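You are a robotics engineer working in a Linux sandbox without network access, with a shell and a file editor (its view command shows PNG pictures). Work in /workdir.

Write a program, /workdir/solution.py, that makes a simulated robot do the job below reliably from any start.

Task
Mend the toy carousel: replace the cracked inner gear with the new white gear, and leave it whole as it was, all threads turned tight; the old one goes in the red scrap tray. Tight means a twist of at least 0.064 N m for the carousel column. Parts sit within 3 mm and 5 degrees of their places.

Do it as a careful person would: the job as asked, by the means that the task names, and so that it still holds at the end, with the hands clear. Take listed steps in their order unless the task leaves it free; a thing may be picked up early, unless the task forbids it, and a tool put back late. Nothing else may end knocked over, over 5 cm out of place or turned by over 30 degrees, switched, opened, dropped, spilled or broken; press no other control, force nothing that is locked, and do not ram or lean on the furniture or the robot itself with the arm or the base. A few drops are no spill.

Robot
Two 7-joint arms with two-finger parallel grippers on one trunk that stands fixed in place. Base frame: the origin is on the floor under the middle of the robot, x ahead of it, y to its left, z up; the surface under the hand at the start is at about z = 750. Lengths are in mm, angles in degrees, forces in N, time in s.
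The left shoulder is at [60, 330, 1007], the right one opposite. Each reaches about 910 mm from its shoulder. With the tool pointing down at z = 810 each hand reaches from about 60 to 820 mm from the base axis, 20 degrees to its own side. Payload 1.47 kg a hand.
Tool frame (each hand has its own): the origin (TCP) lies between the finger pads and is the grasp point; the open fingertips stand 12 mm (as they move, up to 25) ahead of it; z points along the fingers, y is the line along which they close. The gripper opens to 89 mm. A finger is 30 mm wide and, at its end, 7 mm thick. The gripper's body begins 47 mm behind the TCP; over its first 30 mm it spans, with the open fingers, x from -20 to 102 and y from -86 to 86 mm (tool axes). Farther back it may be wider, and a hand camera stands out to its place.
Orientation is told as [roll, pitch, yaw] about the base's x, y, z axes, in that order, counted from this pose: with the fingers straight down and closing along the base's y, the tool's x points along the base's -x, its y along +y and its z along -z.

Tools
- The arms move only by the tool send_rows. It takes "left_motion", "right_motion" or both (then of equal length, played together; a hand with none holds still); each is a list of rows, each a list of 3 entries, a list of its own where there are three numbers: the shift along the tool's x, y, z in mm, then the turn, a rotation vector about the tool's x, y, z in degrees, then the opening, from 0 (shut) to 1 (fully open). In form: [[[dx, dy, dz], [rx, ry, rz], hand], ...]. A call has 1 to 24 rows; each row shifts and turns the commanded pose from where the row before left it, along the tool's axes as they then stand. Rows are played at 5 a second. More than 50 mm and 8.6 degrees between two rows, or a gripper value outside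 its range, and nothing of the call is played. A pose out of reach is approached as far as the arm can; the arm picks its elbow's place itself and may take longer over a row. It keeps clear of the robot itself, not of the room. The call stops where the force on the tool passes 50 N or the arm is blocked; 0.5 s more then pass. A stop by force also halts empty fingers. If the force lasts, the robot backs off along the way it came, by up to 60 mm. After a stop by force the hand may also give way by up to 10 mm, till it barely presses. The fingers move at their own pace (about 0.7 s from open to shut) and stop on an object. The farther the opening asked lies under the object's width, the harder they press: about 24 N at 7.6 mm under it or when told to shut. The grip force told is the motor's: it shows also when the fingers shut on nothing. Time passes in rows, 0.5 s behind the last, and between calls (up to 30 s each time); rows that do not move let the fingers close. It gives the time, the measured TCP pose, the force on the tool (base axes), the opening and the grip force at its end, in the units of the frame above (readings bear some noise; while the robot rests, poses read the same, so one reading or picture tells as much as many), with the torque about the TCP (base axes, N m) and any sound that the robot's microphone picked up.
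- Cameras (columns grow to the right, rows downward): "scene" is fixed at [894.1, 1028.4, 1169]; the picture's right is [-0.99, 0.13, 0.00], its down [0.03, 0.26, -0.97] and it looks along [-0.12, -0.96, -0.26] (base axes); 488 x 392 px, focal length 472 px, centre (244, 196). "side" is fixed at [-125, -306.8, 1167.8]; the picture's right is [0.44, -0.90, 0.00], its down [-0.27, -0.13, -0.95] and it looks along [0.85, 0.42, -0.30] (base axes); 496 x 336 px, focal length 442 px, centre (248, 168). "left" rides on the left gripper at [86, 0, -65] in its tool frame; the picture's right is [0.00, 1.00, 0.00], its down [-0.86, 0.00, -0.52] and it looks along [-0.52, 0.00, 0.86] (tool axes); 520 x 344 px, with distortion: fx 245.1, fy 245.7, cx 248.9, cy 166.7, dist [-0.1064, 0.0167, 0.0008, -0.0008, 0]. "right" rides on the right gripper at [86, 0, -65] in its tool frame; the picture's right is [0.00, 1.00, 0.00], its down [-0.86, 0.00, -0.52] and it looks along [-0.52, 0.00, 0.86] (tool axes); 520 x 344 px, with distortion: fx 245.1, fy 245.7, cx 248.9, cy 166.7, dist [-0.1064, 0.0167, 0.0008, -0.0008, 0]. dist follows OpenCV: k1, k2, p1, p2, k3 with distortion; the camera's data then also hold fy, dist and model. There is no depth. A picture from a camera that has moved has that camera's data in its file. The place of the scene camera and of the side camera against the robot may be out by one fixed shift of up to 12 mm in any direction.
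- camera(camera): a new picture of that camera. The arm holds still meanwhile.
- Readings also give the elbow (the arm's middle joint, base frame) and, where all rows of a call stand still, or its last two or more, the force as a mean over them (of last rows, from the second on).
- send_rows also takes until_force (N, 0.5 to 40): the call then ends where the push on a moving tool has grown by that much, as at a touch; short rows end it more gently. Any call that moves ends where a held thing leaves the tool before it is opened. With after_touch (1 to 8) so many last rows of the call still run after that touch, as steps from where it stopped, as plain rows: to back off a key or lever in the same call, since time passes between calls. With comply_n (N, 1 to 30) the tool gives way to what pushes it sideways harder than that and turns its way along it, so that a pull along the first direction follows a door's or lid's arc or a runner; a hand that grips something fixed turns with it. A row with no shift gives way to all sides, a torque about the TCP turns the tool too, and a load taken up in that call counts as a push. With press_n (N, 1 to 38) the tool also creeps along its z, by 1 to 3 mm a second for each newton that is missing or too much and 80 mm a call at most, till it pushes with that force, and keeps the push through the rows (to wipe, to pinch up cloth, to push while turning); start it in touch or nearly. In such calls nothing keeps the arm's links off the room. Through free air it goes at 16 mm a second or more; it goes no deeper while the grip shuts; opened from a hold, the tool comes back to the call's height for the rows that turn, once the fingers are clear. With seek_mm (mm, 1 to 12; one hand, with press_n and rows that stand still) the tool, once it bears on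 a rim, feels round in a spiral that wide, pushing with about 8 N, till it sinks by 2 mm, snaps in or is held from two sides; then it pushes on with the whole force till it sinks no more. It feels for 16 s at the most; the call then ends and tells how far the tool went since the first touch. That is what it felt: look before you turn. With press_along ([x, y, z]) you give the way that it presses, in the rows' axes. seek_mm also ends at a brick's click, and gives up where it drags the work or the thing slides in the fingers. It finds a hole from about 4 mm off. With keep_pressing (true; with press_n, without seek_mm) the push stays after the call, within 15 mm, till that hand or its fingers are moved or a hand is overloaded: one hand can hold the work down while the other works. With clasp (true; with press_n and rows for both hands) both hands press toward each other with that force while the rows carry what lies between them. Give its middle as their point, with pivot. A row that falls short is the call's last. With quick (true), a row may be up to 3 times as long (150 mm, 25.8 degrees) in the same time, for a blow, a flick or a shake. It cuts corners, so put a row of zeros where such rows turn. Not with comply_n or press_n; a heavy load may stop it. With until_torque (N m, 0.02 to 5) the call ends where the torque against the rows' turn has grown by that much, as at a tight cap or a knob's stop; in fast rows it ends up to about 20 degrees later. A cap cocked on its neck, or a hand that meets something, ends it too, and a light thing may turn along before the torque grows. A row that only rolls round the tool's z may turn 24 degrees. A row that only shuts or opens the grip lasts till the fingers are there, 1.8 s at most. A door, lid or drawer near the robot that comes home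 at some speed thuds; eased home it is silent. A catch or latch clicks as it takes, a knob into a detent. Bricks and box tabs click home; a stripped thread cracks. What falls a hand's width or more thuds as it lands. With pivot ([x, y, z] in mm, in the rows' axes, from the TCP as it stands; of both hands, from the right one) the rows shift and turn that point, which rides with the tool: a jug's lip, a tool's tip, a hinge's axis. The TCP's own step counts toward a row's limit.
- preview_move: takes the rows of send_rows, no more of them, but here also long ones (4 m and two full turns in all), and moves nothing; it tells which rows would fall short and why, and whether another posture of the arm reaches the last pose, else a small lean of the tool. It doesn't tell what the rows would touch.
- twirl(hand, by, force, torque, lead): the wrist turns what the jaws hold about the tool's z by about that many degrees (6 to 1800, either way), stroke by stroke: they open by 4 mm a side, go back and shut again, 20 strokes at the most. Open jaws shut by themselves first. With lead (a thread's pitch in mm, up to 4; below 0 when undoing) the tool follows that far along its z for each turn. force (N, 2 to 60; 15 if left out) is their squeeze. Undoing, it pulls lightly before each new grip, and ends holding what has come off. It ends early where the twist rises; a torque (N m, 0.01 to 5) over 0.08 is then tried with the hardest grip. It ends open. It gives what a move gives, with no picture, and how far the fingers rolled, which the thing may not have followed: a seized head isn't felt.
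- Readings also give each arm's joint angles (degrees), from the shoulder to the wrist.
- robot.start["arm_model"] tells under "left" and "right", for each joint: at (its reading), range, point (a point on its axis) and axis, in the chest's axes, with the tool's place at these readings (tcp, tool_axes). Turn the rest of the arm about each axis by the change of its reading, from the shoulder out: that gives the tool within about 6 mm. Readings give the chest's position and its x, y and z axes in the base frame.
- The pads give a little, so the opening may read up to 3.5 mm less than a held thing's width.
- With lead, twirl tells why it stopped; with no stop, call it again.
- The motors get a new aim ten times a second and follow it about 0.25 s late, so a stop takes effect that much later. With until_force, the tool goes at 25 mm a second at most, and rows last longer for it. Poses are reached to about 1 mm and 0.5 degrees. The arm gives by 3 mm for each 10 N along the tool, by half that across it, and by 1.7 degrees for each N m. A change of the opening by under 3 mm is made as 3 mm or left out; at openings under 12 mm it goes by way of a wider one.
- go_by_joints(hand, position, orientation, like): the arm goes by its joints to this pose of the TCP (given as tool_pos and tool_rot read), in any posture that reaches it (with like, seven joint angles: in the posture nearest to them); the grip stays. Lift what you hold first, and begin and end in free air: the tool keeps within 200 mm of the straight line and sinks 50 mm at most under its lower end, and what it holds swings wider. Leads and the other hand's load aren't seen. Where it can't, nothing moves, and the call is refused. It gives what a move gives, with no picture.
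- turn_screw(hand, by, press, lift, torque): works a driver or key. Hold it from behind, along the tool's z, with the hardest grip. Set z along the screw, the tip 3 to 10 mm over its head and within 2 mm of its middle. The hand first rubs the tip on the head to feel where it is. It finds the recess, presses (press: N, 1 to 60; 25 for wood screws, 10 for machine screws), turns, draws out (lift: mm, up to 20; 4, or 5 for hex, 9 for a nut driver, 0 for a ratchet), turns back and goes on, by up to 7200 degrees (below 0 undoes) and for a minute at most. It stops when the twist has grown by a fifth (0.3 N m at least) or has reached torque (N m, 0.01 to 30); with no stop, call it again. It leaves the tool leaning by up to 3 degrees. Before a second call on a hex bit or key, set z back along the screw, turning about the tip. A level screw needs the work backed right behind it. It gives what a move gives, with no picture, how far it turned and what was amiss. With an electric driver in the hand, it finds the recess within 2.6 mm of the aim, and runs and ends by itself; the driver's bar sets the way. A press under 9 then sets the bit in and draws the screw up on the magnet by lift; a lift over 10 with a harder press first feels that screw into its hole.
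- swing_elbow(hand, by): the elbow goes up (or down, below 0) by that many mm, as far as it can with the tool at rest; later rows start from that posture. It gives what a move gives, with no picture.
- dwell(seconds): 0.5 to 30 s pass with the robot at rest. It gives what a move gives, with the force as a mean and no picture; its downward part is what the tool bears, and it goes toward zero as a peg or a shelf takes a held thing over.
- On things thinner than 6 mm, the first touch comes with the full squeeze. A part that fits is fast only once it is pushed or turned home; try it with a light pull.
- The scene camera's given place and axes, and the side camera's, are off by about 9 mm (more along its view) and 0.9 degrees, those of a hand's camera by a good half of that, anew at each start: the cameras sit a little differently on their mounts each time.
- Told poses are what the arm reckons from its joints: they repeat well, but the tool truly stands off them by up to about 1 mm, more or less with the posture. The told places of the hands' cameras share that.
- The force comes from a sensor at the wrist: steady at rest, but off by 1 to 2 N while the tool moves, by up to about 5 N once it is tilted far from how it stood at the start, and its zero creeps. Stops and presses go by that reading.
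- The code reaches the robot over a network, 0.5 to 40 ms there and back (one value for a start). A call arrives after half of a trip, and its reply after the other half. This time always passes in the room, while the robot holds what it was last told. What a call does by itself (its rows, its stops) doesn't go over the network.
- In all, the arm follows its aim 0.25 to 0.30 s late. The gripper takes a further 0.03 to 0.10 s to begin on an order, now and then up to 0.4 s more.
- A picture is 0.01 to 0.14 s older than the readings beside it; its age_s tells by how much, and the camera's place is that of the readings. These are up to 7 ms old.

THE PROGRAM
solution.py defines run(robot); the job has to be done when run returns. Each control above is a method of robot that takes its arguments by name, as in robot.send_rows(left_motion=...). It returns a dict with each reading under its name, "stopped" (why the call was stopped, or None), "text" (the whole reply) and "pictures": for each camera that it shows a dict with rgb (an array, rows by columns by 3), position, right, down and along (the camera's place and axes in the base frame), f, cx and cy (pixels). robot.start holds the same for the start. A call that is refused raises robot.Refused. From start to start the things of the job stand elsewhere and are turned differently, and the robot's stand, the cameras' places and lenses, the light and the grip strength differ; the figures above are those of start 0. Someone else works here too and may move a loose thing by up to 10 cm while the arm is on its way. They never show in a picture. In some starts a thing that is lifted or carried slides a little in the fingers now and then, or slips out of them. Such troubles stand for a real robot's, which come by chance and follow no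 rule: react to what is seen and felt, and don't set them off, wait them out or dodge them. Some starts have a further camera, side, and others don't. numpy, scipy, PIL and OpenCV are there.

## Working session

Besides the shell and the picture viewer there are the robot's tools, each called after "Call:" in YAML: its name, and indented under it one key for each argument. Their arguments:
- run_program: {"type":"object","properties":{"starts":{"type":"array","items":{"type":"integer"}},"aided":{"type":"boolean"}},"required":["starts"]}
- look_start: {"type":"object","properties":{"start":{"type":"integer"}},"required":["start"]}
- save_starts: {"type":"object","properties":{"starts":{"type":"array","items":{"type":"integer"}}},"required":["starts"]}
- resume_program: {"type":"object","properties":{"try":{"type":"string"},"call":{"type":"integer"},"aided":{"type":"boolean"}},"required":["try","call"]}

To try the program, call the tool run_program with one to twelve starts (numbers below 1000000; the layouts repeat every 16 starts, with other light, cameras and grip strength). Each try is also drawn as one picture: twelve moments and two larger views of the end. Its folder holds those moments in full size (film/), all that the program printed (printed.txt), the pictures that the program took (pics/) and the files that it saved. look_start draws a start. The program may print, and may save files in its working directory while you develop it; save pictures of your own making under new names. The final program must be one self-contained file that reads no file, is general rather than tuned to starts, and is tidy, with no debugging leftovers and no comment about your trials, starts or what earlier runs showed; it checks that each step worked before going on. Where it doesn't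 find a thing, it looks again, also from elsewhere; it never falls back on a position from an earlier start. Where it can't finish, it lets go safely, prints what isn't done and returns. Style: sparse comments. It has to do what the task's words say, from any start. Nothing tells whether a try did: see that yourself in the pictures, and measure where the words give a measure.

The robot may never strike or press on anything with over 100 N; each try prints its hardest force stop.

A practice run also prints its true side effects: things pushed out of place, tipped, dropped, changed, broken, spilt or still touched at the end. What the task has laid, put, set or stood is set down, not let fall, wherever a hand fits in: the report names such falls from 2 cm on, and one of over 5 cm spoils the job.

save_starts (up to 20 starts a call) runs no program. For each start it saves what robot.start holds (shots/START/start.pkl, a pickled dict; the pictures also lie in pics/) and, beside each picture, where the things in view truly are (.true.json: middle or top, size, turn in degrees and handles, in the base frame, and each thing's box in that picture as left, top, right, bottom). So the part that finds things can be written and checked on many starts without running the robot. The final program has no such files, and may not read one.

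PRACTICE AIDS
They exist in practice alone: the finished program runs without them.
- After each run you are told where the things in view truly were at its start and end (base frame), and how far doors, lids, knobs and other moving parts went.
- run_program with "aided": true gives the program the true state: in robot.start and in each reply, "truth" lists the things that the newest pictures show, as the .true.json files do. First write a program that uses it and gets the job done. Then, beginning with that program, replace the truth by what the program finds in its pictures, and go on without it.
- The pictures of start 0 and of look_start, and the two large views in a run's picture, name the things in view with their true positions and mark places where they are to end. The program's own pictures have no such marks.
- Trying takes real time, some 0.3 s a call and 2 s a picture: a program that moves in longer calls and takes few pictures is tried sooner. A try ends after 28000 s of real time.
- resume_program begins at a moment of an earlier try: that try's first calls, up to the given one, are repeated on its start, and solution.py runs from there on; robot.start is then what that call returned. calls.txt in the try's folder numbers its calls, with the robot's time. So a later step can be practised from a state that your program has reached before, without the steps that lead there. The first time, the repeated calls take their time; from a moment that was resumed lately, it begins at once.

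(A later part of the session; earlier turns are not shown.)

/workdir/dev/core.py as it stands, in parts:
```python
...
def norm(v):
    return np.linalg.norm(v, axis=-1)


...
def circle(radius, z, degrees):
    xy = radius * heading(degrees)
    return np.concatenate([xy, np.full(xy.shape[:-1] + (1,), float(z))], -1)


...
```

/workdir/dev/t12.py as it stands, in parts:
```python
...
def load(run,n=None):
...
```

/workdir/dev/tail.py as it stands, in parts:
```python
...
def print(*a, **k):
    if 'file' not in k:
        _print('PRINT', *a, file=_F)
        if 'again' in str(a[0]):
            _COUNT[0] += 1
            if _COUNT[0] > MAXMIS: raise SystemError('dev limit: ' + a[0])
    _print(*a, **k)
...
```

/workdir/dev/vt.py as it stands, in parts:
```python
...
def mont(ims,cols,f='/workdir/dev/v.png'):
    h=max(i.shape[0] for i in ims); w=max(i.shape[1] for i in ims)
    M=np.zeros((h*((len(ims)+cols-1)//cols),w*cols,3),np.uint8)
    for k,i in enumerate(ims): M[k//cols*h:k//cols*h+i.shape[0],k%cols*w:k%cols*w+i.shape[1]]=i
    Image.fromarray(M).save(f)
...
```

```bash
cd /workdir; cat src/d_scene.py src/e_arm.py
```

```text
def find_canopy(views):
    """The best place for the canopy on the whole carousel in any of these views, and how striped it is."""
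    feet = np.pad(grid(np.array([500.0, 0.0]), 900, 8), ((0, 0), (0, 1)), constant_values=TABLE + CANOPY.seat)
    feet = feet[(feet[:, 0] > 100) & (feet[:, 0] < 950)]
    strength = [np.concatenate([abs(stripe_waves(view, batch)) for batch in np.array_split(feet, 12)])
                for view in views]
    strength = np.max(strength, axis=0)
    return feet[strength.argmax(), :2], strength.max()


def calibrate(views, poses):
    """The hand camera's mounting error and the canopy's pose that best explain its fits in all views."""
    sets = [(view, edge_marks(view, outline_in(view, CANOPY.shape, pose), pose, 2), pose[3])
            for view, pose in zip(views, poses)]

    def errors(x):
        pose = np.r_[x[6:10], 0, 0]
        each = [misses(view.aim(x[:6]), marks, pose + (0, 0, 0, 60 * round((yaw - poses[0][3]) / 60), 0, 0))
                for view, marks, yaw in sets]
        return np.concatenate(each + [x[:6] / (20, 20, 30, 2, 2, 2), [x[8] - TABLE - CANOPY.seat]])

    x = least_squares(errors, np.r_[np.zeros(6), poses[0][:4]], loss="soft_l1", f_scale=0.5).x
    x = least_squares(errors, x, loss="cauchy", f_scale=0.5).x
    return x[:6], np.r_[x[6:10], 0, 0], np.median(abs(errors(x)))


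def white_balance(views, pose):
    angles = pose[3] + 45 + 60 * np.arange(6.0)
    points = np.vstack([circle(r, ROOF_RIM + (80 - r) * ROOF_SLOPE, angles) for r in range(40, 76, 7)]) + pose[:3]
    colours = np.vstack([view.sample(view.rgb, view.project(points)) for view in views])
    colours = colours[(colours.min(1) > 50) & (colours.max(1) < 245)]
    if len(colours) < 10:
        return np.ones(3)
    return np.clip((1.02, 1, 0.93) / np.median(colours / colours[:, 1:2], axis=0), 0.8, 1.25)


def horse_yaw(view, pose):
    """The bearing of one of the four horses on the platform, and how plainly they show."""
    angles = np.arange(0, 360, 3.0)
    rings = np.stack([circle(HORSE_RADIUS + out, 28, angles) for out in (-3, 0, 3)])
    pixels = view.project(rings + pose[:3])
    clear = view.sample(view.clear, pixels).mean(0)
    horse = 1 - view.sample(view.paint("gold"), pixels).mean(0)
    horse, clear = ((x * clear).reshape(4, -1).sum(0) for x in (horse, 1))
    wave = (horse / (clear + 0.1)) @ np.exp(4j * np.radians(angles[:30])) / 30
    return np.degrees(np.angle(wave)) / 4, abs(wave)


class TableMap:
    """What the views show in the plane of the table top."""
    STEP = 4.0

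    def __init__(self, views, centre, half=560):
        side = 2 * int(half // self.STEP) + 1
        self.cells = grid(centre, half, self.STEP).reshape(side, side, 2)
        self.views = views

    def seen(self, view, image, z):
        pixels = view.project(np.pad(self.cells, ((0, 0), (0, 0), (0, 1)), constant_values=z))
        return view.sample(image, pixels), view.sample(view.clear, pixels) > 0.9

    def bare(self):
        """Cells that are smooth wood in some view and nothing else, but for glare, in any; and the cells seen."""
        wood, other, rough, seen = np.zeros((4,) + self.cells.shape[:2])
        for view in self.views:
            tinted = (abs(view.hue - 40) < 13) & (view.saturation < 0.78)
            is_wood = tinted & (view.saturation > 0.4)
            usual = np.median(view.value[is_wood]) if is_wood.any() else 255
            is_wood |= tinted & (view.saturation > 0.24) & (view.value > usual)
            glare = (view.saturation < 0.4) & (tinted | (view.value > 0.9 * usual))
            level = np.log(view.value + 15)
            detail = ndimage.maximum_filter(abs(level - cv2.GaussianBlur(level, (0, 0), 2)), 5)
            kinds, clear = self.seen(view, np.float32(np.dstack([is_wood, ~is_wood & ~glare, detail > 0.075])), TABLE)
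            for count, kind in zip((wood, other, rough), np.moveaxis(kinds, -1, 0)):
                count += clear & (kind > 0.5)
            seen += clear
        taken = ndimage.binary_opening((other > 0) | (wood == 0) | (rough > seen / 2), np.ones((2, 2)))
        patches, _ = ndimage.label(taken)
        return ~taken | (np.bincount(patches.ravel())[patches] < 25), seen > 0

    def measure(self, known):
        """Work out the room around each cell and where the clutter is, given circles that aren't clutter."""
        bare, seen = self.bare()
        for xy, radius in known:
            bare |= norm(self.cells - xy) < radius
        self.room = ndimage.distance_transform_edt(np.pad(bare, 1))[1:-1, 1:-1] * self.STEP
        tops, _ = ndimage.label(self.room > 12)
        top = tops == np.bincount(tops[tops > 0]).argmax()
        hull = cv2.convexHull(np.argwhere(top)[:, ::-1].astype(np.int32))
        self.own_top = cv2.fillConvexPoly(np.zeros(top.shape, np.uint8), hull, 1) > 0
        self.clutter = self.cells[self.own_top & ndimage.binary_opening(~bare & seen, iterations=4)]

    def is_open(self, xy):
        """Whether a part could stand here: on the table and not in the clutter."""
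        near = norm(self.cells - xy[:2]) < 10
        return (self.room[near] > 0).any()

    def trays(self, paint):
        """The middle and yaw of each patch of this paint with a tray's size and shape, the likeliest first."""
        seen = [self.seen(view, view.paint(paint), TABLE + 12) for view in self.views]
        share = sum(match * clear for match, clear in seen) / (sum(clear for _, clear in seen) + 1e-3)
        patches, count = ndimage.label(ndimage.binary_opening(ndimage.binary_fill_holes(share > 0.5), iterations=4))
        found = []
        for k in range(1, count + 1):
            cells = self.cells[patches == k].astype(np.float32)
            middle, sides, yaw = cv2.minAreaRect(cells)
            short, long = np.sort(sides) + self.STEP
            flaw = abs(short - 102) + abs(long - 112) + 150 * abs(0.95 - len(cells) * self.STEP ** 2 / (short * long))
            if flaw < 70:
                found.append((flaw, np.array(middle), yaw))
        return [place for _, *place in sorted(found, key=lambda f: f[0])]


# ---------------------------------------------------------------- an arm

class Mishap(Exception):
    """A step went wrong in a way that a new attempt can mend."""


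class Arm:
    """One arm. Its tool is set by a yaw and a tilt; a tilt points the fingers toward the camera's side."""
    STRETCH = 643.0
    TWIST = 110.0
    CAMERA = np.array([86.0, 0, -65])

    def __init__(self, robot, name, readings):
        self.robot, self.name, self.readings = robot, name, readings
        self.side = 1 if name == "left" else -1
        self.shoulder = np.add(readings["chest position"], robot.start["arm_model"][name]["point"][0])
        self.mount, self.gains = np.zeros(6), np.ones(3)
        self.asked = self.opening
        self.sync()

    def read(self, what):
        return np.array(self.readings[f"{self.name}_{what}"], float)

    @property
    def tcp(self):
        return self.read("tool_pos")

    @property
    def axes(self):
        return tool_axes(*self.read("tool_rot"))

    @property
    def opening(self):
        return float(self.read("grip_width"))

    def call(self, control, **arguments):
        reply = getattr(self.robot, control)(**arguments)
        self.readings.update(reply)
        return reply

    def sync(self):
        """Take the measured pose as the one from which the next rows start."""
        self.aim, self.aim_axes = self.tcp, self.axes
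        _, self.tilt, yaw = self.read("tool_rot")
        wound = self.outward(self.aim) + self.side * self.read("joint angles")[6]
        self.yaw = wound + wrap(yaw - wound)

    def outward(self, xy):
        """The yaw that has the camera away from the shoulder and the wrist in the middle of its range."""
        return bearing(xy[..., :2] - self.shoulder[:2]) + 180

    def radius(self, xy):
        return norm(xy[..., :2] - self.shoulder[:2])

    def spare(self, tcp, yaw, tilt):
        """How much farther the arm could stretch at this pose."""
        fingers = tool_axes(0, tilt, yaw)[:, 2]
        flange = tcp - 247 * fingers - self.shoulder
        along = flange @ fingers
        return self.STRETCH - np.hypot(along, np.sqrt(norm(flange) ** 2 - along ** 2) - 76)

    def cramped(self, xy, tilt):
        """By how much this place is too near the shoulder for a tilted hand."""
        return np.maximum(280 + 4 * max(tilt, 0) - self.radius(xy), 0)

    def least_tilt(self, tcp, yaw):
        return next((tilt for tilt in range(0, 50, 5) if self.spare(tcp, yaw, tilt) > 0), 50)

    def nearest(self, tcp, yaw, tilt):
        """This place, drawn toward the shoulder until it is within reach."""
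        inward = at(heading(self.outward(tcp)), 0)
        for _ in range(8):
            tcp = tcp + inward * max(0, -self.spare(tcp, yaw, tilt))
        return tcp

    def send(self, rows, **options):
        rows = [[list(map(float, shift)), list(map(float, turn)), float(np.clip(self.asked / FULL_OPEN, 0, 1))]
                for shift, turn in rows]
        for first in range(0, len(rows), 24):
            reply = self.call("send_rows", **{f"{self.name}_motion": rows[first:first + 24]}, **options)
            if reply["stopped"]:
                break
        return reply["stopped"]

    def move(self, tcp, yaw=None, tilt=None, step=40, **options):
        """Go in a straight line; gives the reason if it was stopped."""
        yaw = self.yaw if yaw is None else yaw
        tilt = self.tilt if tilt is None else tilt
        count = int(np.ceil(max(1, norm(tcp - self.aim) / step, np.hypot(yaw - self.yaw, tilt - self.tilt) / 7.5)))
        rows, place, axes = [], self.aim, self.aim_axes
        for share in np.arange(1, count + 1) / count:
            next_yaw, next_tilt = self.yaw + share * (yaw - self.yaw), self.tilt + share * (tilt - self.tilt)
            next_place, next_axes = self.aim + share * (tcp - self.aim), tool_axes(0, next_tilt, next_yaw)
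            if share < 1 and step > 20:
                next_place = self.nearest(next_place, next_yaw, next_tilt)
            pieces = int(norm(next_place - place) // 49.5) + 1
            rows += [((next_place - place) @ axes / pieces, (0, 0, 0))] * (pieces - 1)
            rows.append(((next_place - place) @ axes / pieces,
                         Rotation.from_matrix(axes.T @ next_axes).as_rotvec(degrees=True)))
            place, axes = next_place, next_axes
        stopped = self.send(rows, **options)
        if stopped or norm(self.tcp - tcp) > 4:
            self.sync()
            self.tilt = tilt if abs(self.tilt - tilt) < 1.5 else self.tilt
        else:
            drift = Rotation.from_matrix(axes.T @ self.axes).as_rotvec()
            self.aim, self.aim_axes = tcp + 0.3 * (self.tcp - tcp), axes @ Rotation.from_rotvec(0.3 * drift).as_matrix()
            self.yaw, self.tilt = yaw, tilt
        return stopped

    def roll(self, by, rate=22, **options):
        """Turn about the fingers' own axis, counterclockwise as seen from above."""
        count = int(np.ceil(abs(by) / rate))
        stopped = self.send([((0, 0, 0), (0, 0, -by / count))] * count, **options)
        if stopped or options:
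            tilt = self.tilt
            self.sync()
            self.tilt = tilt
        else:
            self.aim_axes = self.aim_axes @ Rotation.from_euler("z", -by, degrees=True).as_matrix()
            self.yaw += by
        return stopped

    def rest(self, rows=1, **options):
        return self.send([((0, 0, 0), (0, 0, 0))] * rows, **options)

    def twist(self):
        """The torque about the fingers' axis that resists a clockwise turn."""
        return -self.read("ft_torque") @ self.axes[:, 2]

    def grip(self, opening):
        self.asked = opening
        self.rest()

    def look(self):
        self.rest()
        picture = self.call("camera", camera=self.name)["pictures"][self.name]
        # placed by the tool's reading, so that seeing and moving share one frame
        view = View({**picture, "position": self.tcp + self.axes @ self.CAMERA}, self.mount, self.gains)
        view.hide_fingers(self.tcp, self.axes, self.opening)
        return view


def hand_hull(opening):
    """Points on the outside of the hand, in the tool's axes."""
    side = opening / 2
    points = [(x, sign * y, z) for sign in (-1, 1)
              for half, y, z in ((15, side + 8, 24), (15, side + 14, 0), (20, side + 22, -20), (22, side + 45, -47),
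                                 (40, 60, -75), (40, 30, -75)) for x in (-half, 0, half)]
    points += [(x, y, -47) for x in (65, 102) for y in (-25, 0, 25)]
    return np.vstack([points] + [circle(48, z, np.arange(0, 360, 30.0)) for z in (-100, -130, -165, -200)]
                     + [circle(55, -247, np.arange(0, 360, 30.0)) - (76, 0, 0)])
```

```bash
cd /workdir; sed -n 288,342p src/f_job.py; grep -n "is_open" src/*.py; ls runs/034_start49; tail -60 runs/034_start49/log.txt | cut -c1-200
```

```text
    def guesses(self, part, xy):
        """The poses that the part may have with its middle over this place."""
        if part in self.built:
            return [upright(xy, *self.pose[part][2:4])]
        in_tray = any(norm(xy[:2] - self.pose[tray][:2]) < 45 for tray in (TRAY, DISH))
        level = self.table + TRAY_FLOOR * in_tray
        return [upright(xy, level, self.pose[part][3])] + part.fallen(xy, level)

    def inspect(self, part):
        """Measure a part from close above its supposed place; tells whether it is there."""
        for _ in range(4):
            known = part.middle(self.pose[part])
            tcp, yaw = at(known, self.pose[part][2] + max(part.grip, 80) + 50), self.arm.outward(known)
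            self.travel(tcp, yaw, self.arm.least_tilt(tcp, yaw))
            view = self.look()
            if part.topple and part not in self.built:
                fits = [spot(view, part.shape, guess, 24) for guess in self.guesses(part, known)]
                self.pose[part] = max(fits, key=lambda fit: fit[1])[0]
            if not self.see(view, part, 24):
                return False
            if norm(part.middle(self.pose[part]) - known) < 20:
                return True
        return False

    def search(self, part):
        """Look from high up for a part that is not where it was, and inspect what looks like it."""
        target = self.guide() if part in self.built else part
        last, shape = self.pose[target].copy(), self.shape_of(target)
        others = [other for other in self.pose
                  if other is not target and not (target in self.built and other in self.built)
                  and not (target in GEARS and other in (TRAY, DISH))]
        taken = [(self.pose[other][:2], other.radius + 6) for other in others]
        for count, view in enumerate(self.sweep(last[:2])):
            for other in others:
                view.hide_part(other, self.pose[other])
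            # from afar the column's own colour shows, not what it mirrors
            view.paints["teal"] = view.paint("pure teal")
            fits = [fit for guess in self.guesses(target, last)[::2]
                    for fit in matches(view, shape, guess, 300 if count else 170)]
            tries = 0
            for pose, score in sorted(fits, key=lambda fit: -fit[1]):
                xy = target.middle(pose)[:2]
                if tries < 3 and score > 0.3 and self.map.is_open(xy) and all(norm(xy - p) > r for p, r in taken):
                    self.note(target, self.guesses(target, xy)[0])
                    if self.inspect(target):
                        return
                    taken.append((xy, 15))
                    tries += 1
        self.note(target, last)
        raise Stuck(f"the {part.name} was not found")

    def visit(self, part):
        if not self.inspect(part):
            self.search(part)
src/d_scene.py:93:    def is_open(self, xy):
src/f_job.py:331:                if tries < 3 and score > 0.3 and self.map.is_open(xy) and all(norm(xy - p) > r for p, r in taken):
calls.txt
film
film.png
log.txt
pics
printed.txt
solution.py
state_178.bin
state_201.bin
state_224.bin
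state_266.bin
state_32.bin
state_54.bin
truth.txt
#304 pic left
     spot tan r24 [666.1 423.1 750.4 17.8 0.0 0.0] score 0.14 0.1s
   see cracked gear False [650.0 410.2 750.4 17.8] moved 0.0 ERR [137.0 66.2] true [513.0, 344.0, 783.0] yaw -97.0 tilt 123
#305 t346 l7  p[641.4 410.1 1149.2] r[0.0 0.1 -172.1] F[0.0 0.0 -0.1] T[0.020 -0.010 0.000] w39.2 f0.0  
#306 t348 l9  p[421.7 120.0 1148.9] r[-0.1 31.1 149.8] F[0.5 0.2 -0.7] T[-0.040 0.030 -0.030] w39.2 f0.0  
#307 t349 l1  p[421.8 119.7 1149.4] r[0.0 31.1 149.7] F[0.5 -0.4 -0.4] T[0.040 0.040 0.000] w39.2 f0.0  
#308 pic left
     matches [404 608 750] 0.70 [409 550 750] 0.70 [403 616 750] 0.66 [756 536 750] 0.54 [490 337 750] 0.00
> inspect cracked gear
#309 t356 l13  p[404.1 608.0 891.8] r[-0.1 0.0 -141.2] F[-0.1 -0.1 0.4] T[0.030 -0.010 0.000] w39.2 f0.0  
#310 t358 l1  p[403.7 608.7 880.9] r[-0.1 0.0 -141.3] F[-0.3 -0.5 0.5] T[0.080 -0.030 0.010] w39.2 f0.0  
#311 t358 l1  p[403.7 608.6 880.9] r[-0.1 0.0 -141.2] F[-0.2 -0.6 0.5] T[0.080 -0.020 0.010] w39.2 f0.1  
#312 pic left
     spot tan r24 [401.8 631.3 750.4 17.8 0.0 0.0] score 0.14 0.1s
   see cracked gear False [403.6 607.8 750.4 17.8] moved 0.0 ERR [-109.4 263.8] true [513.0, 344.0, 783.0] yaw -97.0 tilt 123
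> inspect cracked gear
#313 t360 l2  p[408.8 550.1 880.5] r[-0.2 0.1 -147.9] F[-0.1 -0.4 0.4] T[0.050 0.000 0.000] w39.2 f0.0  
#314 t360 l1  p[409.0 550.3 880.4] r[0.0 0.0 -147.9] F[0.1 -0.2 0.2] T[0.040 0.020 0.010] w39.2 f0.0  
#315 pic left
     spot tan r24 [403.0 557.3 750.3 17.8 0.0 0.0] score 0.11 0.1s
   see cracked gear False [408.8 550.5 750.4 17.8] moved 0.0 ERR [-104.2 206.5] true [513.0, 344.0, 783.0] yaw -97.0 tilt 123
> inspect cracked gear
#316 t361 l1  p[408.7 550.4 884.6] r[-0.1 0.0 -147.9] F[-0.1 -0.3 0.1] T[0.060 -0.010 0.010] w39.2 f0.0  
#317 t363 l8  p[757.7 538.5 887.1] r[0.2 5.7 -163.2] F[-4.2 0.0 5.7] T[0.050 -0.310 0.210] w39.2 f0.0  
#318 t364 l1  p[757.8 538.2 886.6] r[0.1 5.9 -163.0] F[-7.5 -0.4 8.5] T[0.150 -0.460 0.290] w39.6 f0.4  
#319 t365 l1  p[757.8 538.1 886.2] r[0.0 6.0 -163.0] F[-6.7 -0.5 8.4] T[0.160 -0.490 0.260] w39.6 f0.3  
#320 pic left
  other light button
     spot tan r24 [756.5 536.2 750.4 17.8 0.0 0.0] score 0.00 0.1s
   see cracked gear False [756.5 536.2 750.4 17.8] moved 0.0 
#321 t367 l8  p[651.6 506.5 1145.7] r[0.1 4.0 -163.6] F[-0.3 -0.5 0.2] T[0.070 -0.020 0.010] w39.2 f0.0  
#322 t370 l6  p[415.8 552.4 1150.5] r[0.0 30.8 -147.7] F[-0.1 -0.9 -0.7] T[0.150 -0.050 0.070] w39.2 f0.0  
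#323 t371 l1  p[415.4 553.0 1150.3] r[0.0 30.8 -147.8] F[0.0 -1.1 -0.7] T[0.180 -0.040 0.080] w39.2 f0.1  
#324 pic left
     matches [757 379 750] 0.56 [813 364 750] 0.50 [680 280 750] 0.41 [805 105 750] 0.19 [490 337 750] 0.00 [780 142 750] -0.06
> inspect cracked gear
#325 t376 l11  p[756.8 379.8 886.0] r[0.1 0.0 -176.0] F[0.4 -0.1 1.9] T[0.060 0.050 0.010] w39.2 f0.1  
#326 t377 l1  p[756.4 378.3 879.9] r[0.1 -0.1 -176.1] F[0.2 -0.1 0.7] T[0.030 0.020 0.010] w39.2 f0.1  
#327 t378 l1  p[756.2 378.5 879.5] r[0.2 -0.1 -176.1] F[0.1 -0.3 0.6] T[0.040 0.020 0.010] w39.2 f0.2  
#328 pic left
     spot tan r24 [760.9 381.3 750.4 17.8 0.0 0.0] score 0.15 0.1s
   see cracked gear False [756.9 378.9 750.4 17.8] moved 0.0 ERR [243.9 34.9] true [513.0, 344.0, 783.0] yaw -97.0 tilt 123
> inspect cracked gear
#329 t379 l1  p[755.8 378.4 882.9] r[0.2 -0.2 -176.1] F[-0.4 -0.1 0.3] T[0.020 -0.040 0.010] w39.2 f0.1  
#330 t380 l3  p[679.5 279.9 883.5] r[-0.2 0.0 175.4] F[-0.3 -0.1 1.2] T[0.040 -0.030 0.010] w39.2 f0.1  
#331 t381 l1  p[679.9 280.3 879.4] r[-0.2 0.0 175.4] F[0.2 -0.3 0.4] T[0.060 0.030 0.010] w39.2 f0.1  
#332 t382 l1  p[679.9 280.4 879.5] r[-0.2 0.0 175.5] F[0.0 -0.3 0.4] T[0.050 0.000 0.010] w39.2 f0.0  
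#333 pic left
     spot tan r24 [668.9 270.0 750.3 17.8 0.0 0.0] score 0.12 0.1s
   see cracked gear False [679.9 280.3 750.4 17.8] moved 0.0 ERR [166.9 -63.7] true [513.0, 344.0, 783.0] yaw -97.0 tilt 123
> give_up
> back_off
#334 t382 l1  p[679.9 280.4 879.5] r[-0.2 0.0 175.5] F[0.0 -0.2 0.6] T[0.040 0.010 0.010] w57.2 f0.0  
#335 t383 l1  p[680.2 279.9 905.6] r[0.1 0.1 175.5] F[-0.1 -0.5 1.1] T[0.070 -0.010 0.000] w57.2 f0.0  
#336 t384 l1  p[680.2 280.1 930.3] r[0.1 0.0 175.5] F[-0.2 -0.2 0.4] T[0.030 -0.020 0.000] w57.2 f0.0  
> stow left
#337 t386 l3  p[680.1 280.4 1039.9] r[0.2 0.0 175.5] F[-0.3 -0.3 0.9] T[0.050 -0.030 0.000] w57.2 f0.0  
#338 t389 l11  p[320.8 480.2 1120.2] r[0.1 -0.1 -149.9] F[-0.4 -0.3 0.4] T[0.050 -0.050 0.010] w88.7 f0.0  
PRINT Stopped: the cracked gear was not found.
PRINT Not done: scrap the cracked gear; fit the white gear; fit the drive wheel; fit the cover; fit the platform; fit the column; fit the canopy
```

View /workdir/runs/034_start49/film.png

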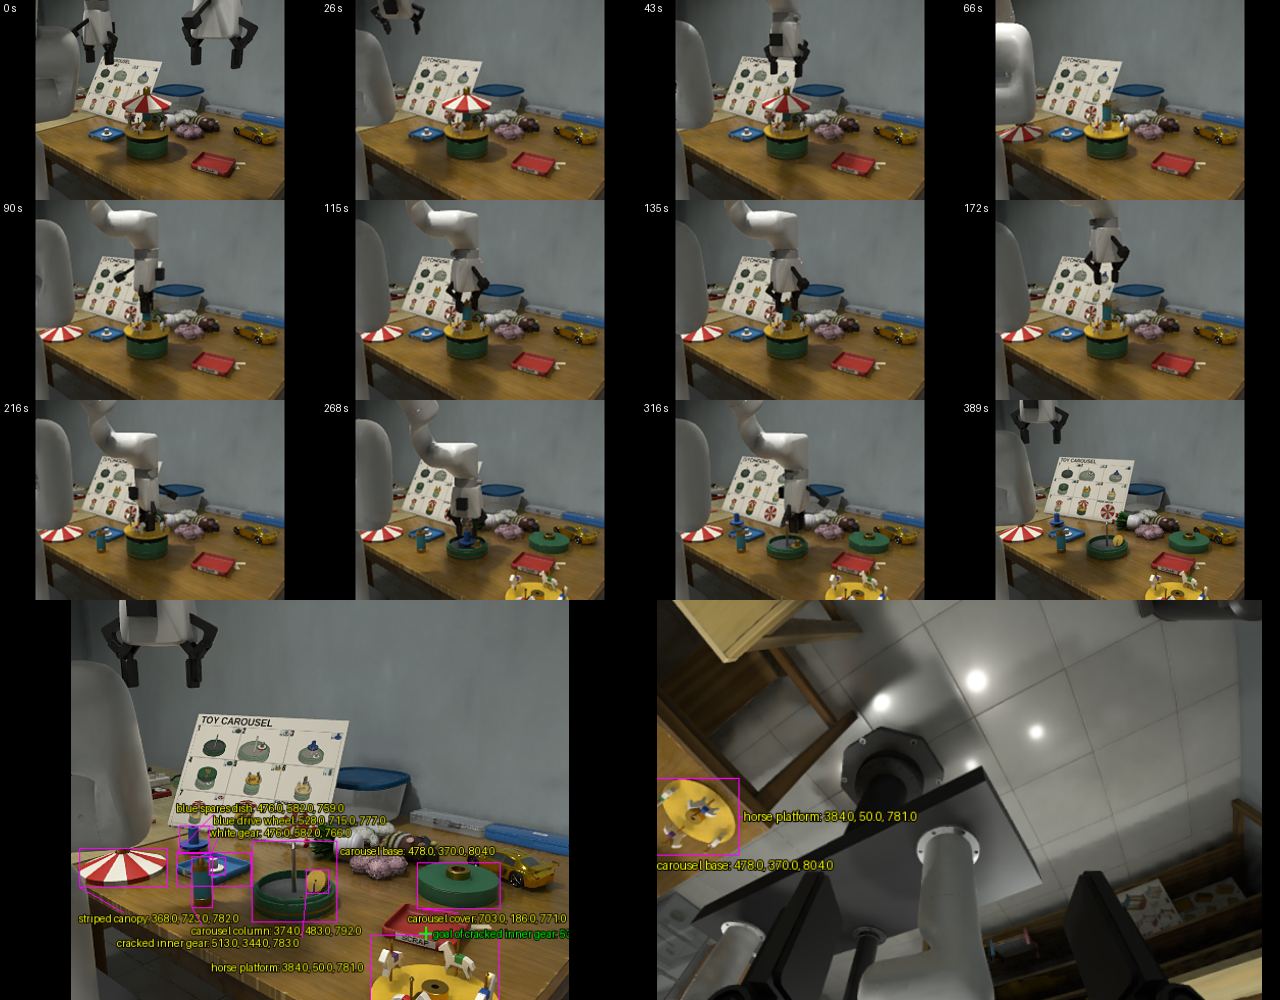

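```bash
cd /workdir; cat src/a_head.py src/b_parts.py; cat dev/t12.py; cat dev/vt.py | head -60
```

```text
"""Mend the toy carousel: take it apart, swap the cracked gear for the white one, rebuild it."""
from contextlib import suppress
from dataclasses import dataclass

import cv2
import numpy as np
from scipy import ndimage
from scipy.optimize import least_squares
from scipy.spatial.transform import Rotation

TABLE = 750.0
FULL_OPEN = 88.7
DOWN = np.diag([-1.0, 1.0, -1.0])


class Stuck(Exception):
    pass


def wrap(angle, period=360.0):
    return (angle + period / 2) % period - period / 2


def norm(v):
    return np.linalg.norm(v, axis=-1)


def at(xy, z):
    return np.array([xy[0], xy[1], z], float)


def heading(degrees):
    a = np.radians(degrees)
    return np.stack([np.cos(a), np.sin(a)], -1)


def bearing(v):
    return np.degrees(np.arctan2(v[..., 1], v[..., 0]))


def circle(radius, z, degrees):
    xy = radius * heading(degrees)
    return np.concatenate([xy, np.full(xy.shape[:-1] + (1,), float(z))], -1)


def grid(centre, half, step):
    ticks = step * np.arange(-(half // step), half // step + 1)
    return np.stack(np.meshgrid(ticks, ticks, indexing="ij"), -1).reshape(-1, 2) + centre[:2]


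def ramp(x, zero, one):
    return np.clip((x - zero) / (one - zero), 0, 1)


def tool_axes(roll, pitch, yaw):
    return Rotation.from_euler("xyz", [roll, pitch, yaw], degrees=True).as_matrix() @ DOWN


# A part's pose is [x, y, z of its foot, yaw, lean about x, lean about y].
def upright(xy, z, yaw=0.0):
    return np.array([xy[0], xy[1], z, yaw, 0, 0], float)


def pose_axes(pose):
    spin, tip = Rotation.from_rotvec([(0, 0, pose[3]), (*pose[4:], 0)], degrees=True).as_matrix()
    return tip @ spin


def pose_of(foot, axes):
    tip = np.degrees(np.arccos(np.clip(axes[2, 2], -1, 1))) * heading(bearing(axes[:, 2]) + 90)
    return np.r_[foot, bearing(pose_axes(np.r_[foot, 0, tip]).T @ axes[:, 0]), tip]


def placed(points, pose):
    return points @ pose_axes(pose).T + pose[:3]


def lean(pose):
    return norm(pose[4:])


def tipped(pose):
    return lean(pose) > 15


# ---------------------------------------------------------------- the parts

@dataclass(frozen=True)
class Ring:
    """A painted upright tube; a part's shape is a few of these."""
    paint: str
    outer: float
    low: float
    high: float
    inner: float = 0.0
    x: float = 0.0
    y: float = 0.0


@dataclass(frozen=True)
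class Part:
    name: str
    shape: tuple
    seat: float = 0.0    # its foot over the table when built in
    entry: float = 0.0   # its foot over the table where it first meets the spindle, pin or peg
    grip: float = 0.0    # the TCP over its foot
    width: float = 0.0   # between the fingers
    topple: float = 0.0  # its lean when it has fallen over

    @property
    def radius(self):
        return max(ring.outer for ring in self.shape)

    @property
    def height(self):
        return max(ring.high for ring in self.shape)

    def middle(self, pose):
        return placed(np.array([0, 0, self.height / 2]), pose)

    def fallen(self, xy, level):
        """The poses in which it may lie with its middle over this place."""
        slant = np.sin(np.radians(self.topple))
        return [np.r_[xy[:2] - self.height / 2 * slant * heading(way), level + self.shape[0].outer * slant,
                      0, self.topple * heading(way + 90)] for way in range(0, 360, 12) if self.topple]


def gear(name, paint):
    shape = (Ring(paint, 19.4, 0, 6), Ring(paint, 6.8, 6, 24.5, 1.9), Ring("bore", 1.9, 6, 24.5))
    return Part(name, shape, seat=20, entry=42, grip=33.5, width=14)


PIN_RADIUS = 35.7
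BASE = Part("base", (Ring("green", 70, 0, 28, 60.5), Ring("green", 65, 28, 35, 60.5),
                     Ring("grey", 60.5, 0, 20), Ring("plain", 4, 20, 96), Ring("plain", 3, 96, 108)))
MOTOR = Ring("tan", 5.5, 20, 27, x=29.3, y=-24.3)
OLD_GEAR = gear("cracked gear", "tan")
NEW_GEAR = gear("white gear", "white")
WHEEL = Part("drive wheel", (Ring("blue", 8, 0, 12), Ring("blue", 28.7, 12, 18.2),
                             Ring("blue", 11, 18.2, 54, 4), Ring("bore", 4, 18.2, 54)),
             seat=20, entry=109, grip=57.5, width=21.5, topple=30)
COVER = Part("cover", (Ring("green", 69.8, 0, 28.5, 12), Ring("gold", 21, 28.5, 43, 12),
                       Ring("plain", 12, 0, 43)),
             seat=28, entry=108, grip=54.4, width=42)
PLATFORM = Part("platform", (Ring("yellow", 76, 0, 5), Ring("gold", 16, 5, 21.5, 4.2),
                             Ring("bore", 4.2, 5, 21.5)),
                seat=74, entry=108, grip=31.3, width=32)
COLUMN = Part("column", (Ring("gold", 15, 0, 14), Ring("teal", 15, 14, 62), Ring("gold", 15, 62, 70),
                         Ring("gold", 6, 70, 76), Ring("gold", 3.5, 76, 84)),
              seat=96, entry=108, grip=68, width=30, topple=90)
CANOPY = Part("canopy", (Ring("plain", 80, 0, 11), Ring("plain", 55, 11, 28), Ring("plain", 12, 28, 65)),
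              seat=158, entry=181, grip=69, width=22.8)
HORSE_RADIUS, HORSE_HEIGHT = 58.0, 63.0
ROOF_RIM, ROOF_SLOPE = 10.5, 0.42


def lifted(part, by, x=0.0):
    return tuple(Ring(r.paint, r.outer, r.low + by, r.high + by, r.inner, r.x + x, r.y) for r in part.shape)


def first_hit(shape, eye, rays):
    """The distance along each unit ray to the shape, and the paint that it meets."""
    depth, paint = np.full(len(rays), np.inf), np.full(len(rays), "", object)
    flat = (rays[:, :2] ** 2).sum(1) + 1e-12
    for ring in shape:
        start = eye[:2] - (ring.x, ring.y)
        middle = -(rays[:, :2] @ start) / flat
        miss = start @ start - flat * middle ** 2
        outer, inner = (np.sqrt(np.maximum(r * r - miss, 0) / flat) for r in (ring.outer, ring.inner))
        ends = np.sort(np.subtract([ring.low, ring.high], eye[2]) / (rays[:, 2:] + 1e-12))
        enter = np.maximum(ends[:, 0], middle - outer)
        enter = np.where(abs(enter - middle) < inner, middle + inner, enter)
        hit = (enter < np.minimum(ends[:, 1], middle + outer)) & (enter < depth)
        depth[hit], paint[hit] = enter[hit], ring.paint
    return depth, paint


@dataclass
class Outline:
    """Points on the visible edges of a part, in its own frame, with the paint on either side."""
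    points: np.ndarray
    across: np.ndarray
    ahead: np.ndarray
    behind: np.ndarray

    def only(self, keep):
        return Outline(self.points[keep], self.across[keep], self.ahead[keep], self.behind[keep])


def outline_of(shape, eye):
    points, along = [], []
    rims = {(ring.x, ring.y, r, z) for ring in shape for r in (ring.inner, ring.outer)
            for z in (ring.low, ring.high) if r}
    for x, y, r, z in sorted(rims):
        angles = np.linspace(0, 360, int(np.clip(3 * r, 16, 90)), endpoint=False)
        points.append(circle(r, z, angles) + (x, y, 0))
        along.append(circle(1, 0, angles + 90))
    for ring in shape:
        away = eye[:2] - (ring.x, ring.y)
        if norm(away) > ring.outer:
            sides = bearing(away) + np.degrees(np.arccos(ring.outer / norm(away))) * np.array([-1, 1])
            for z in np.arange(ring.low + 2, ring.high - 1, max(2.5, 1.2 * norm(eye) / norm(away))):
                points.append(circle(ring.outer, z, sides) + (ring.x, ring.y, 0))
                along.append(np.array([[0, 0, 1.0]] * 2))
    points, along = np.vstack(points), np.vstack(along)
    distance = norm(points - eye)
    rays = (points - eye) / distance[:, None]
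    across = np.cross(rays, along)
    across /= norm(across)[:, None]
    (depth_a, ahead), (depth_b, behind) = (first_hit(shape, eye, rays + side * across) for side in (0.002, -0.002))
    _, far_ahead = first_hit(shape, eye, rays + 0.008 * across)
    _, far_behind = first_hit(shape, eye, rays - 0.008 * across)
    keep = (ahead != behind) & (np.maximum(depth_a, depth_b) > distance - 2.5)
    keep &= (ahead == far_ahead) & (behind == far_behind) & (ahead != "plain") & (behind != "plain")
    return Outline(points, across, ahead, behind).only(keep)


def canopy_outline(eye):
    """The seams between the stripes and the rim; a red stripe begins at yaw 0."""
    points, along, ahead, behind = [], [], [], []
    for k in range(12):
        stripe, before = ("red", "white") if k % 2 == 0 else ("white", "red")
        for r in np.linspace(26, 75, 9):
            points.append(circle(r, ROOF_RIM + (80 - r) * ROOF_SLOPE, 30.0 * k))
            along.append(circle(1, -ROOF_SLOPE, 30.0 * k))
            ahead.append(before)
            behind.append(stripe)
        for angle in 30.0 * k + np.linspace(5, 25, 4):
            points.append(circle(80, ROOF_RIM, angle))
            along.append(circle(1, 0, angle + 90))
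            ahead.append("")
            behind.append(stripe)
    points = np.array(points)
    across = np.cross(points - eye, along)
    outline = Outline(points, across / norm(across)[:, None], np.array(ahead, object), np.array(behind, object))
    outward = ((eye - points)[:, :2] * points[:, :2]).sum(1) / norm(points[:, :2])
    rise = eye[2] - points[:, 2]
    return outline.only((rise > -0.6 * outward) & ((outline.ahead != "") | (outward < 0.05 * rise)))


from vt import *
import core
def load(run,n=None):
    f=sorted(glob.glob(f'/workdir/runs/{run}/state_*.bin'),key=lambda f:int(f.split('_')[-1][:-4]))[0] if n is None else f'/workdir/runs/{run}/state_{n}.bin'
    st=pickle.loads(zlib.decompress(open(f,'rb').read()))[2]
    job=object.__new__(Job); job.arms=[object.__new__(Arm) for _ in range(2)]
    def conv(o):
        if isinstance(o, tuple) and o and isinstance(o[0], str):
            if o[0]=='PART': return ALL[o[1]]
            if o[0]=='ARM': return job.arms[o[1]=='right']
            if o[0]=='OBJ':
                x=object.__new__(getattr(core,o[1])); vars(x).update(conv(o[2])); return x
        if isinstance(o,dict): return {conv(k):conv(v) for k,v in o.items()}
        if isinstance(o,list): return [conv(v) for v in o]
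        return o
    vars(job).update(conv(st[0]))
    for a,d in zip(job.arms,st[1]): vars(a).update(d)
    return job
if __name__=='__main__':
  for d in sys.argv[1:]:
    run=d.split('/')[-1]; j=load(run)
    j.map.room=ndimage.distance_transform_edt(np.pad(j.map.room>0,1))[1:-1,1:-1]*4.0
    j.plan={}; j.choose_spot(CANOPY)
    out=[]
    for p,xy in j.plan.items():
        cells,room,gaps,cost=j.free_cells(p); k=norm(cells-xy).argmin()
        size=lambda q: ELBOW_ROOM.get(q,q.radius)
        left=min([gaps[k]]+[norm(xy-x2)-size(q) for q,x2 in j.plan.items() if q is not p])-size(p)
        out.append(f'{p.name[:4]}({xy[0]:.0f},{xy[1]:.0f}) g{left:.0f} r{room[k]-p.radius:.0f}')
    print(run,int(run.split('start')[1])%16,*out)
import sys; sys.path.insert(0,'/workdir/dev')
from core import *
import geo, glob, time
from PIL import Image
np.set_printoptions(precision=2,suppress=True,linewidth=170)
CAMR=np.array([[0,1,0],[-.857,0,-.515],[-.515,0,.857]]).T
def tool_of(p):
    A=np.array([p[k] for k in('right','down','along')]).T@np.linalg.inv(CAMR)
    return p['position']-A@[86,0,-65],A
def draw(v,items,sc=2,box=None):
    im=(255*(v.rgb/255)**.75).astype(np.uint8); im[v.clear<.5]=im[v.clear<.5]//2+[60,0,60]
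    im=cv2.resize(im,None,fx=sc,fy=sc,interpolation=cv2.INTER_CUBIC)
    for shape,pose in items:
        o=outline_in(v,shape,pose)
        for u in v.project(placed(o.points,pose)): cv2.circle(im,tuple(np.round(((u+.5)*sc-.5)*16).astype(int)),14,(255,0,255),-1,cv2.LINE_AA,4)
    if box: im=im[box[1]*sc:box[3]*sc,box[0]*sc:box[2]*sc]
    return im
def mont(ims,cols,f='/workdir/dev/v.png'):
    h=max(i.shape[0] for i in ims); w=max(i.shape[1] for i in ims)
    M=np.zeros((h*((len(ims)+cols-1)//cols),w*cols,3),np.uint8)
    for k,i in enumerate(ims): M[k//cols*h:k//cols*h+i.shape[0],k%cols*w:k%cols*w+i.shape[1]]=i
    Image.fromarray(M).save(f)
import pickle,zlib
def state(run,n=None):
    f=sorted(glob.glob(f'/workdir/runs/{run}/state_*.bin'),key=lambda f:int(f.split('_')[-1][:-4]))
    f=f[-1] if n is None else f'/workdir/runs/{run}/state_{n}.bin'
    return pickle.loads(zlib.decompress(open(f,'rb').read()))[2]
def view(run,n,opening=None):
    f=picfile(run,n); p=geo.load(f); a=state(run)[1]['right' in f.split('/')[-1]]
    v=View(p,a['mount'],a['gains'])
    if opening is not None: v.hide_fingers(*tool_of(p),opening)
    return v

import re
def picfile(run,n):
    ns=[int(m) for m in re.findall(r'^#(\d+) pic',open(f'/workdir/runs/{run}/log.txt').read(),re.M)]
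    fs=sorted((f for f in glob.glob(f'/workdir/runs/{run}/pics/*.png') if '/000_' not in f),key=lambda f:int(f.split('/')[-1].split('_')[0]))
    return fs[len(fs)-len(ns)+ns.index(n)]
def paints(v,names,sc=1):
    return [cv2.resize(np.dstack([(255*v.paint(n)).astype(np.uint8)]*3),None,fx=sc,fy=sc) for n in names]
ALL={p.name:p for p in (BASE,OLD_GEAR,NEW_GEAR,WHEEL,COVER,PLATFORM,COLUMN,CANOPY,TRAY,DISH)}
def truths(run):
    W={}; w=88.7
    for l in open(f'/workdir/runs/{run}/log.txt'):
        m=re.match(r'#(\d+) .* w([\d.]+) f',l)
        if m: w=float(m[2])
        m=re.match(r'#(\d+) pic',l)
        if m: W[int(m[1])]=w
    return [(t[0],t[1],W[t[0]],t[3]) for t in map(eval,open(f'/workdir/runs/{run}/truth.txt'))]
def tpose(t): return upright(t['centre'],t['foot_top_z'][0],t['yaw'])

def readings(run):
    R={}; last={}
    for l in open(f'/workdir/runs/{run}/log.txt'):
        m=re.match(r'#(\d+) t\d+ \D*?([lr])\d* .*p\[(.*?)\] r\[(.*?)\].* w([\d.]+) f',l)
        if m: last[m[2]]=(np.array(m[3].split(),float),tool_axes(*np.array(m[4].split(),float)),float(m[5]))
        m=re.match(r'#(\d+) pic (\w)',l)
        if m: R[int(m[1])]=(m[2],)+last[m[2]]
    return R
class Run:
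```

```bash
cd /workdir; cat > dev/t40.py <<'E'
from t12 import *
ims=[]
for run in sys.argv[1:]:
    j=load(run); m=j.map
    if run=='034_start49':
        for xy in [(404,608),(409,550),(756,536),(757,379),(813,364),(680,280),(805,105)]:
            near=norm(m.cells-xy)<10
            print(xy,m.room[near].max(),m.own_top[near].any(), norm(m.clutter-xy).min().round())
    im=np.dstack([np.clip(m.room*4,0,255),m.own_top*90,(m.room==0)*160]).astype(np.uint8)
    c0=m.cells[0,0]
    for xy in m.clutter: im[tuple(np.round((xy-c0)/4).astype(int))]=(255,255,255)
    for p,pose in j.pose.items(): cv2.circle(im,tuple(np.round((pose[:2]-c0)/4).astype(int)[::-1].tolist()),int(p.radius/4),(0,255,0),1)
    ims.append(np.ascontiguousarray(im[::-1,::-1]))
mont(ims,4)
E
cd dev; python t40.py 034_start49 030_start16 030_start18 030_start19 030_start23 030_start25 030_start27 030_start29 030_start31 030_start37 030_start42 029_start70
```

```text
(404, 608) 132.24220203853233 True 211.0
(409, 550) 140.91131963046828 True 207.0
(756, 536) 8.94427190999916 True 4.0
(757, 379) 8.0 True 2.0
(813, 364) 0.0 True 2.0
(680, 280) 25.298221281347036 True 16.0
(805, 105) 0.0 True 2.0
```

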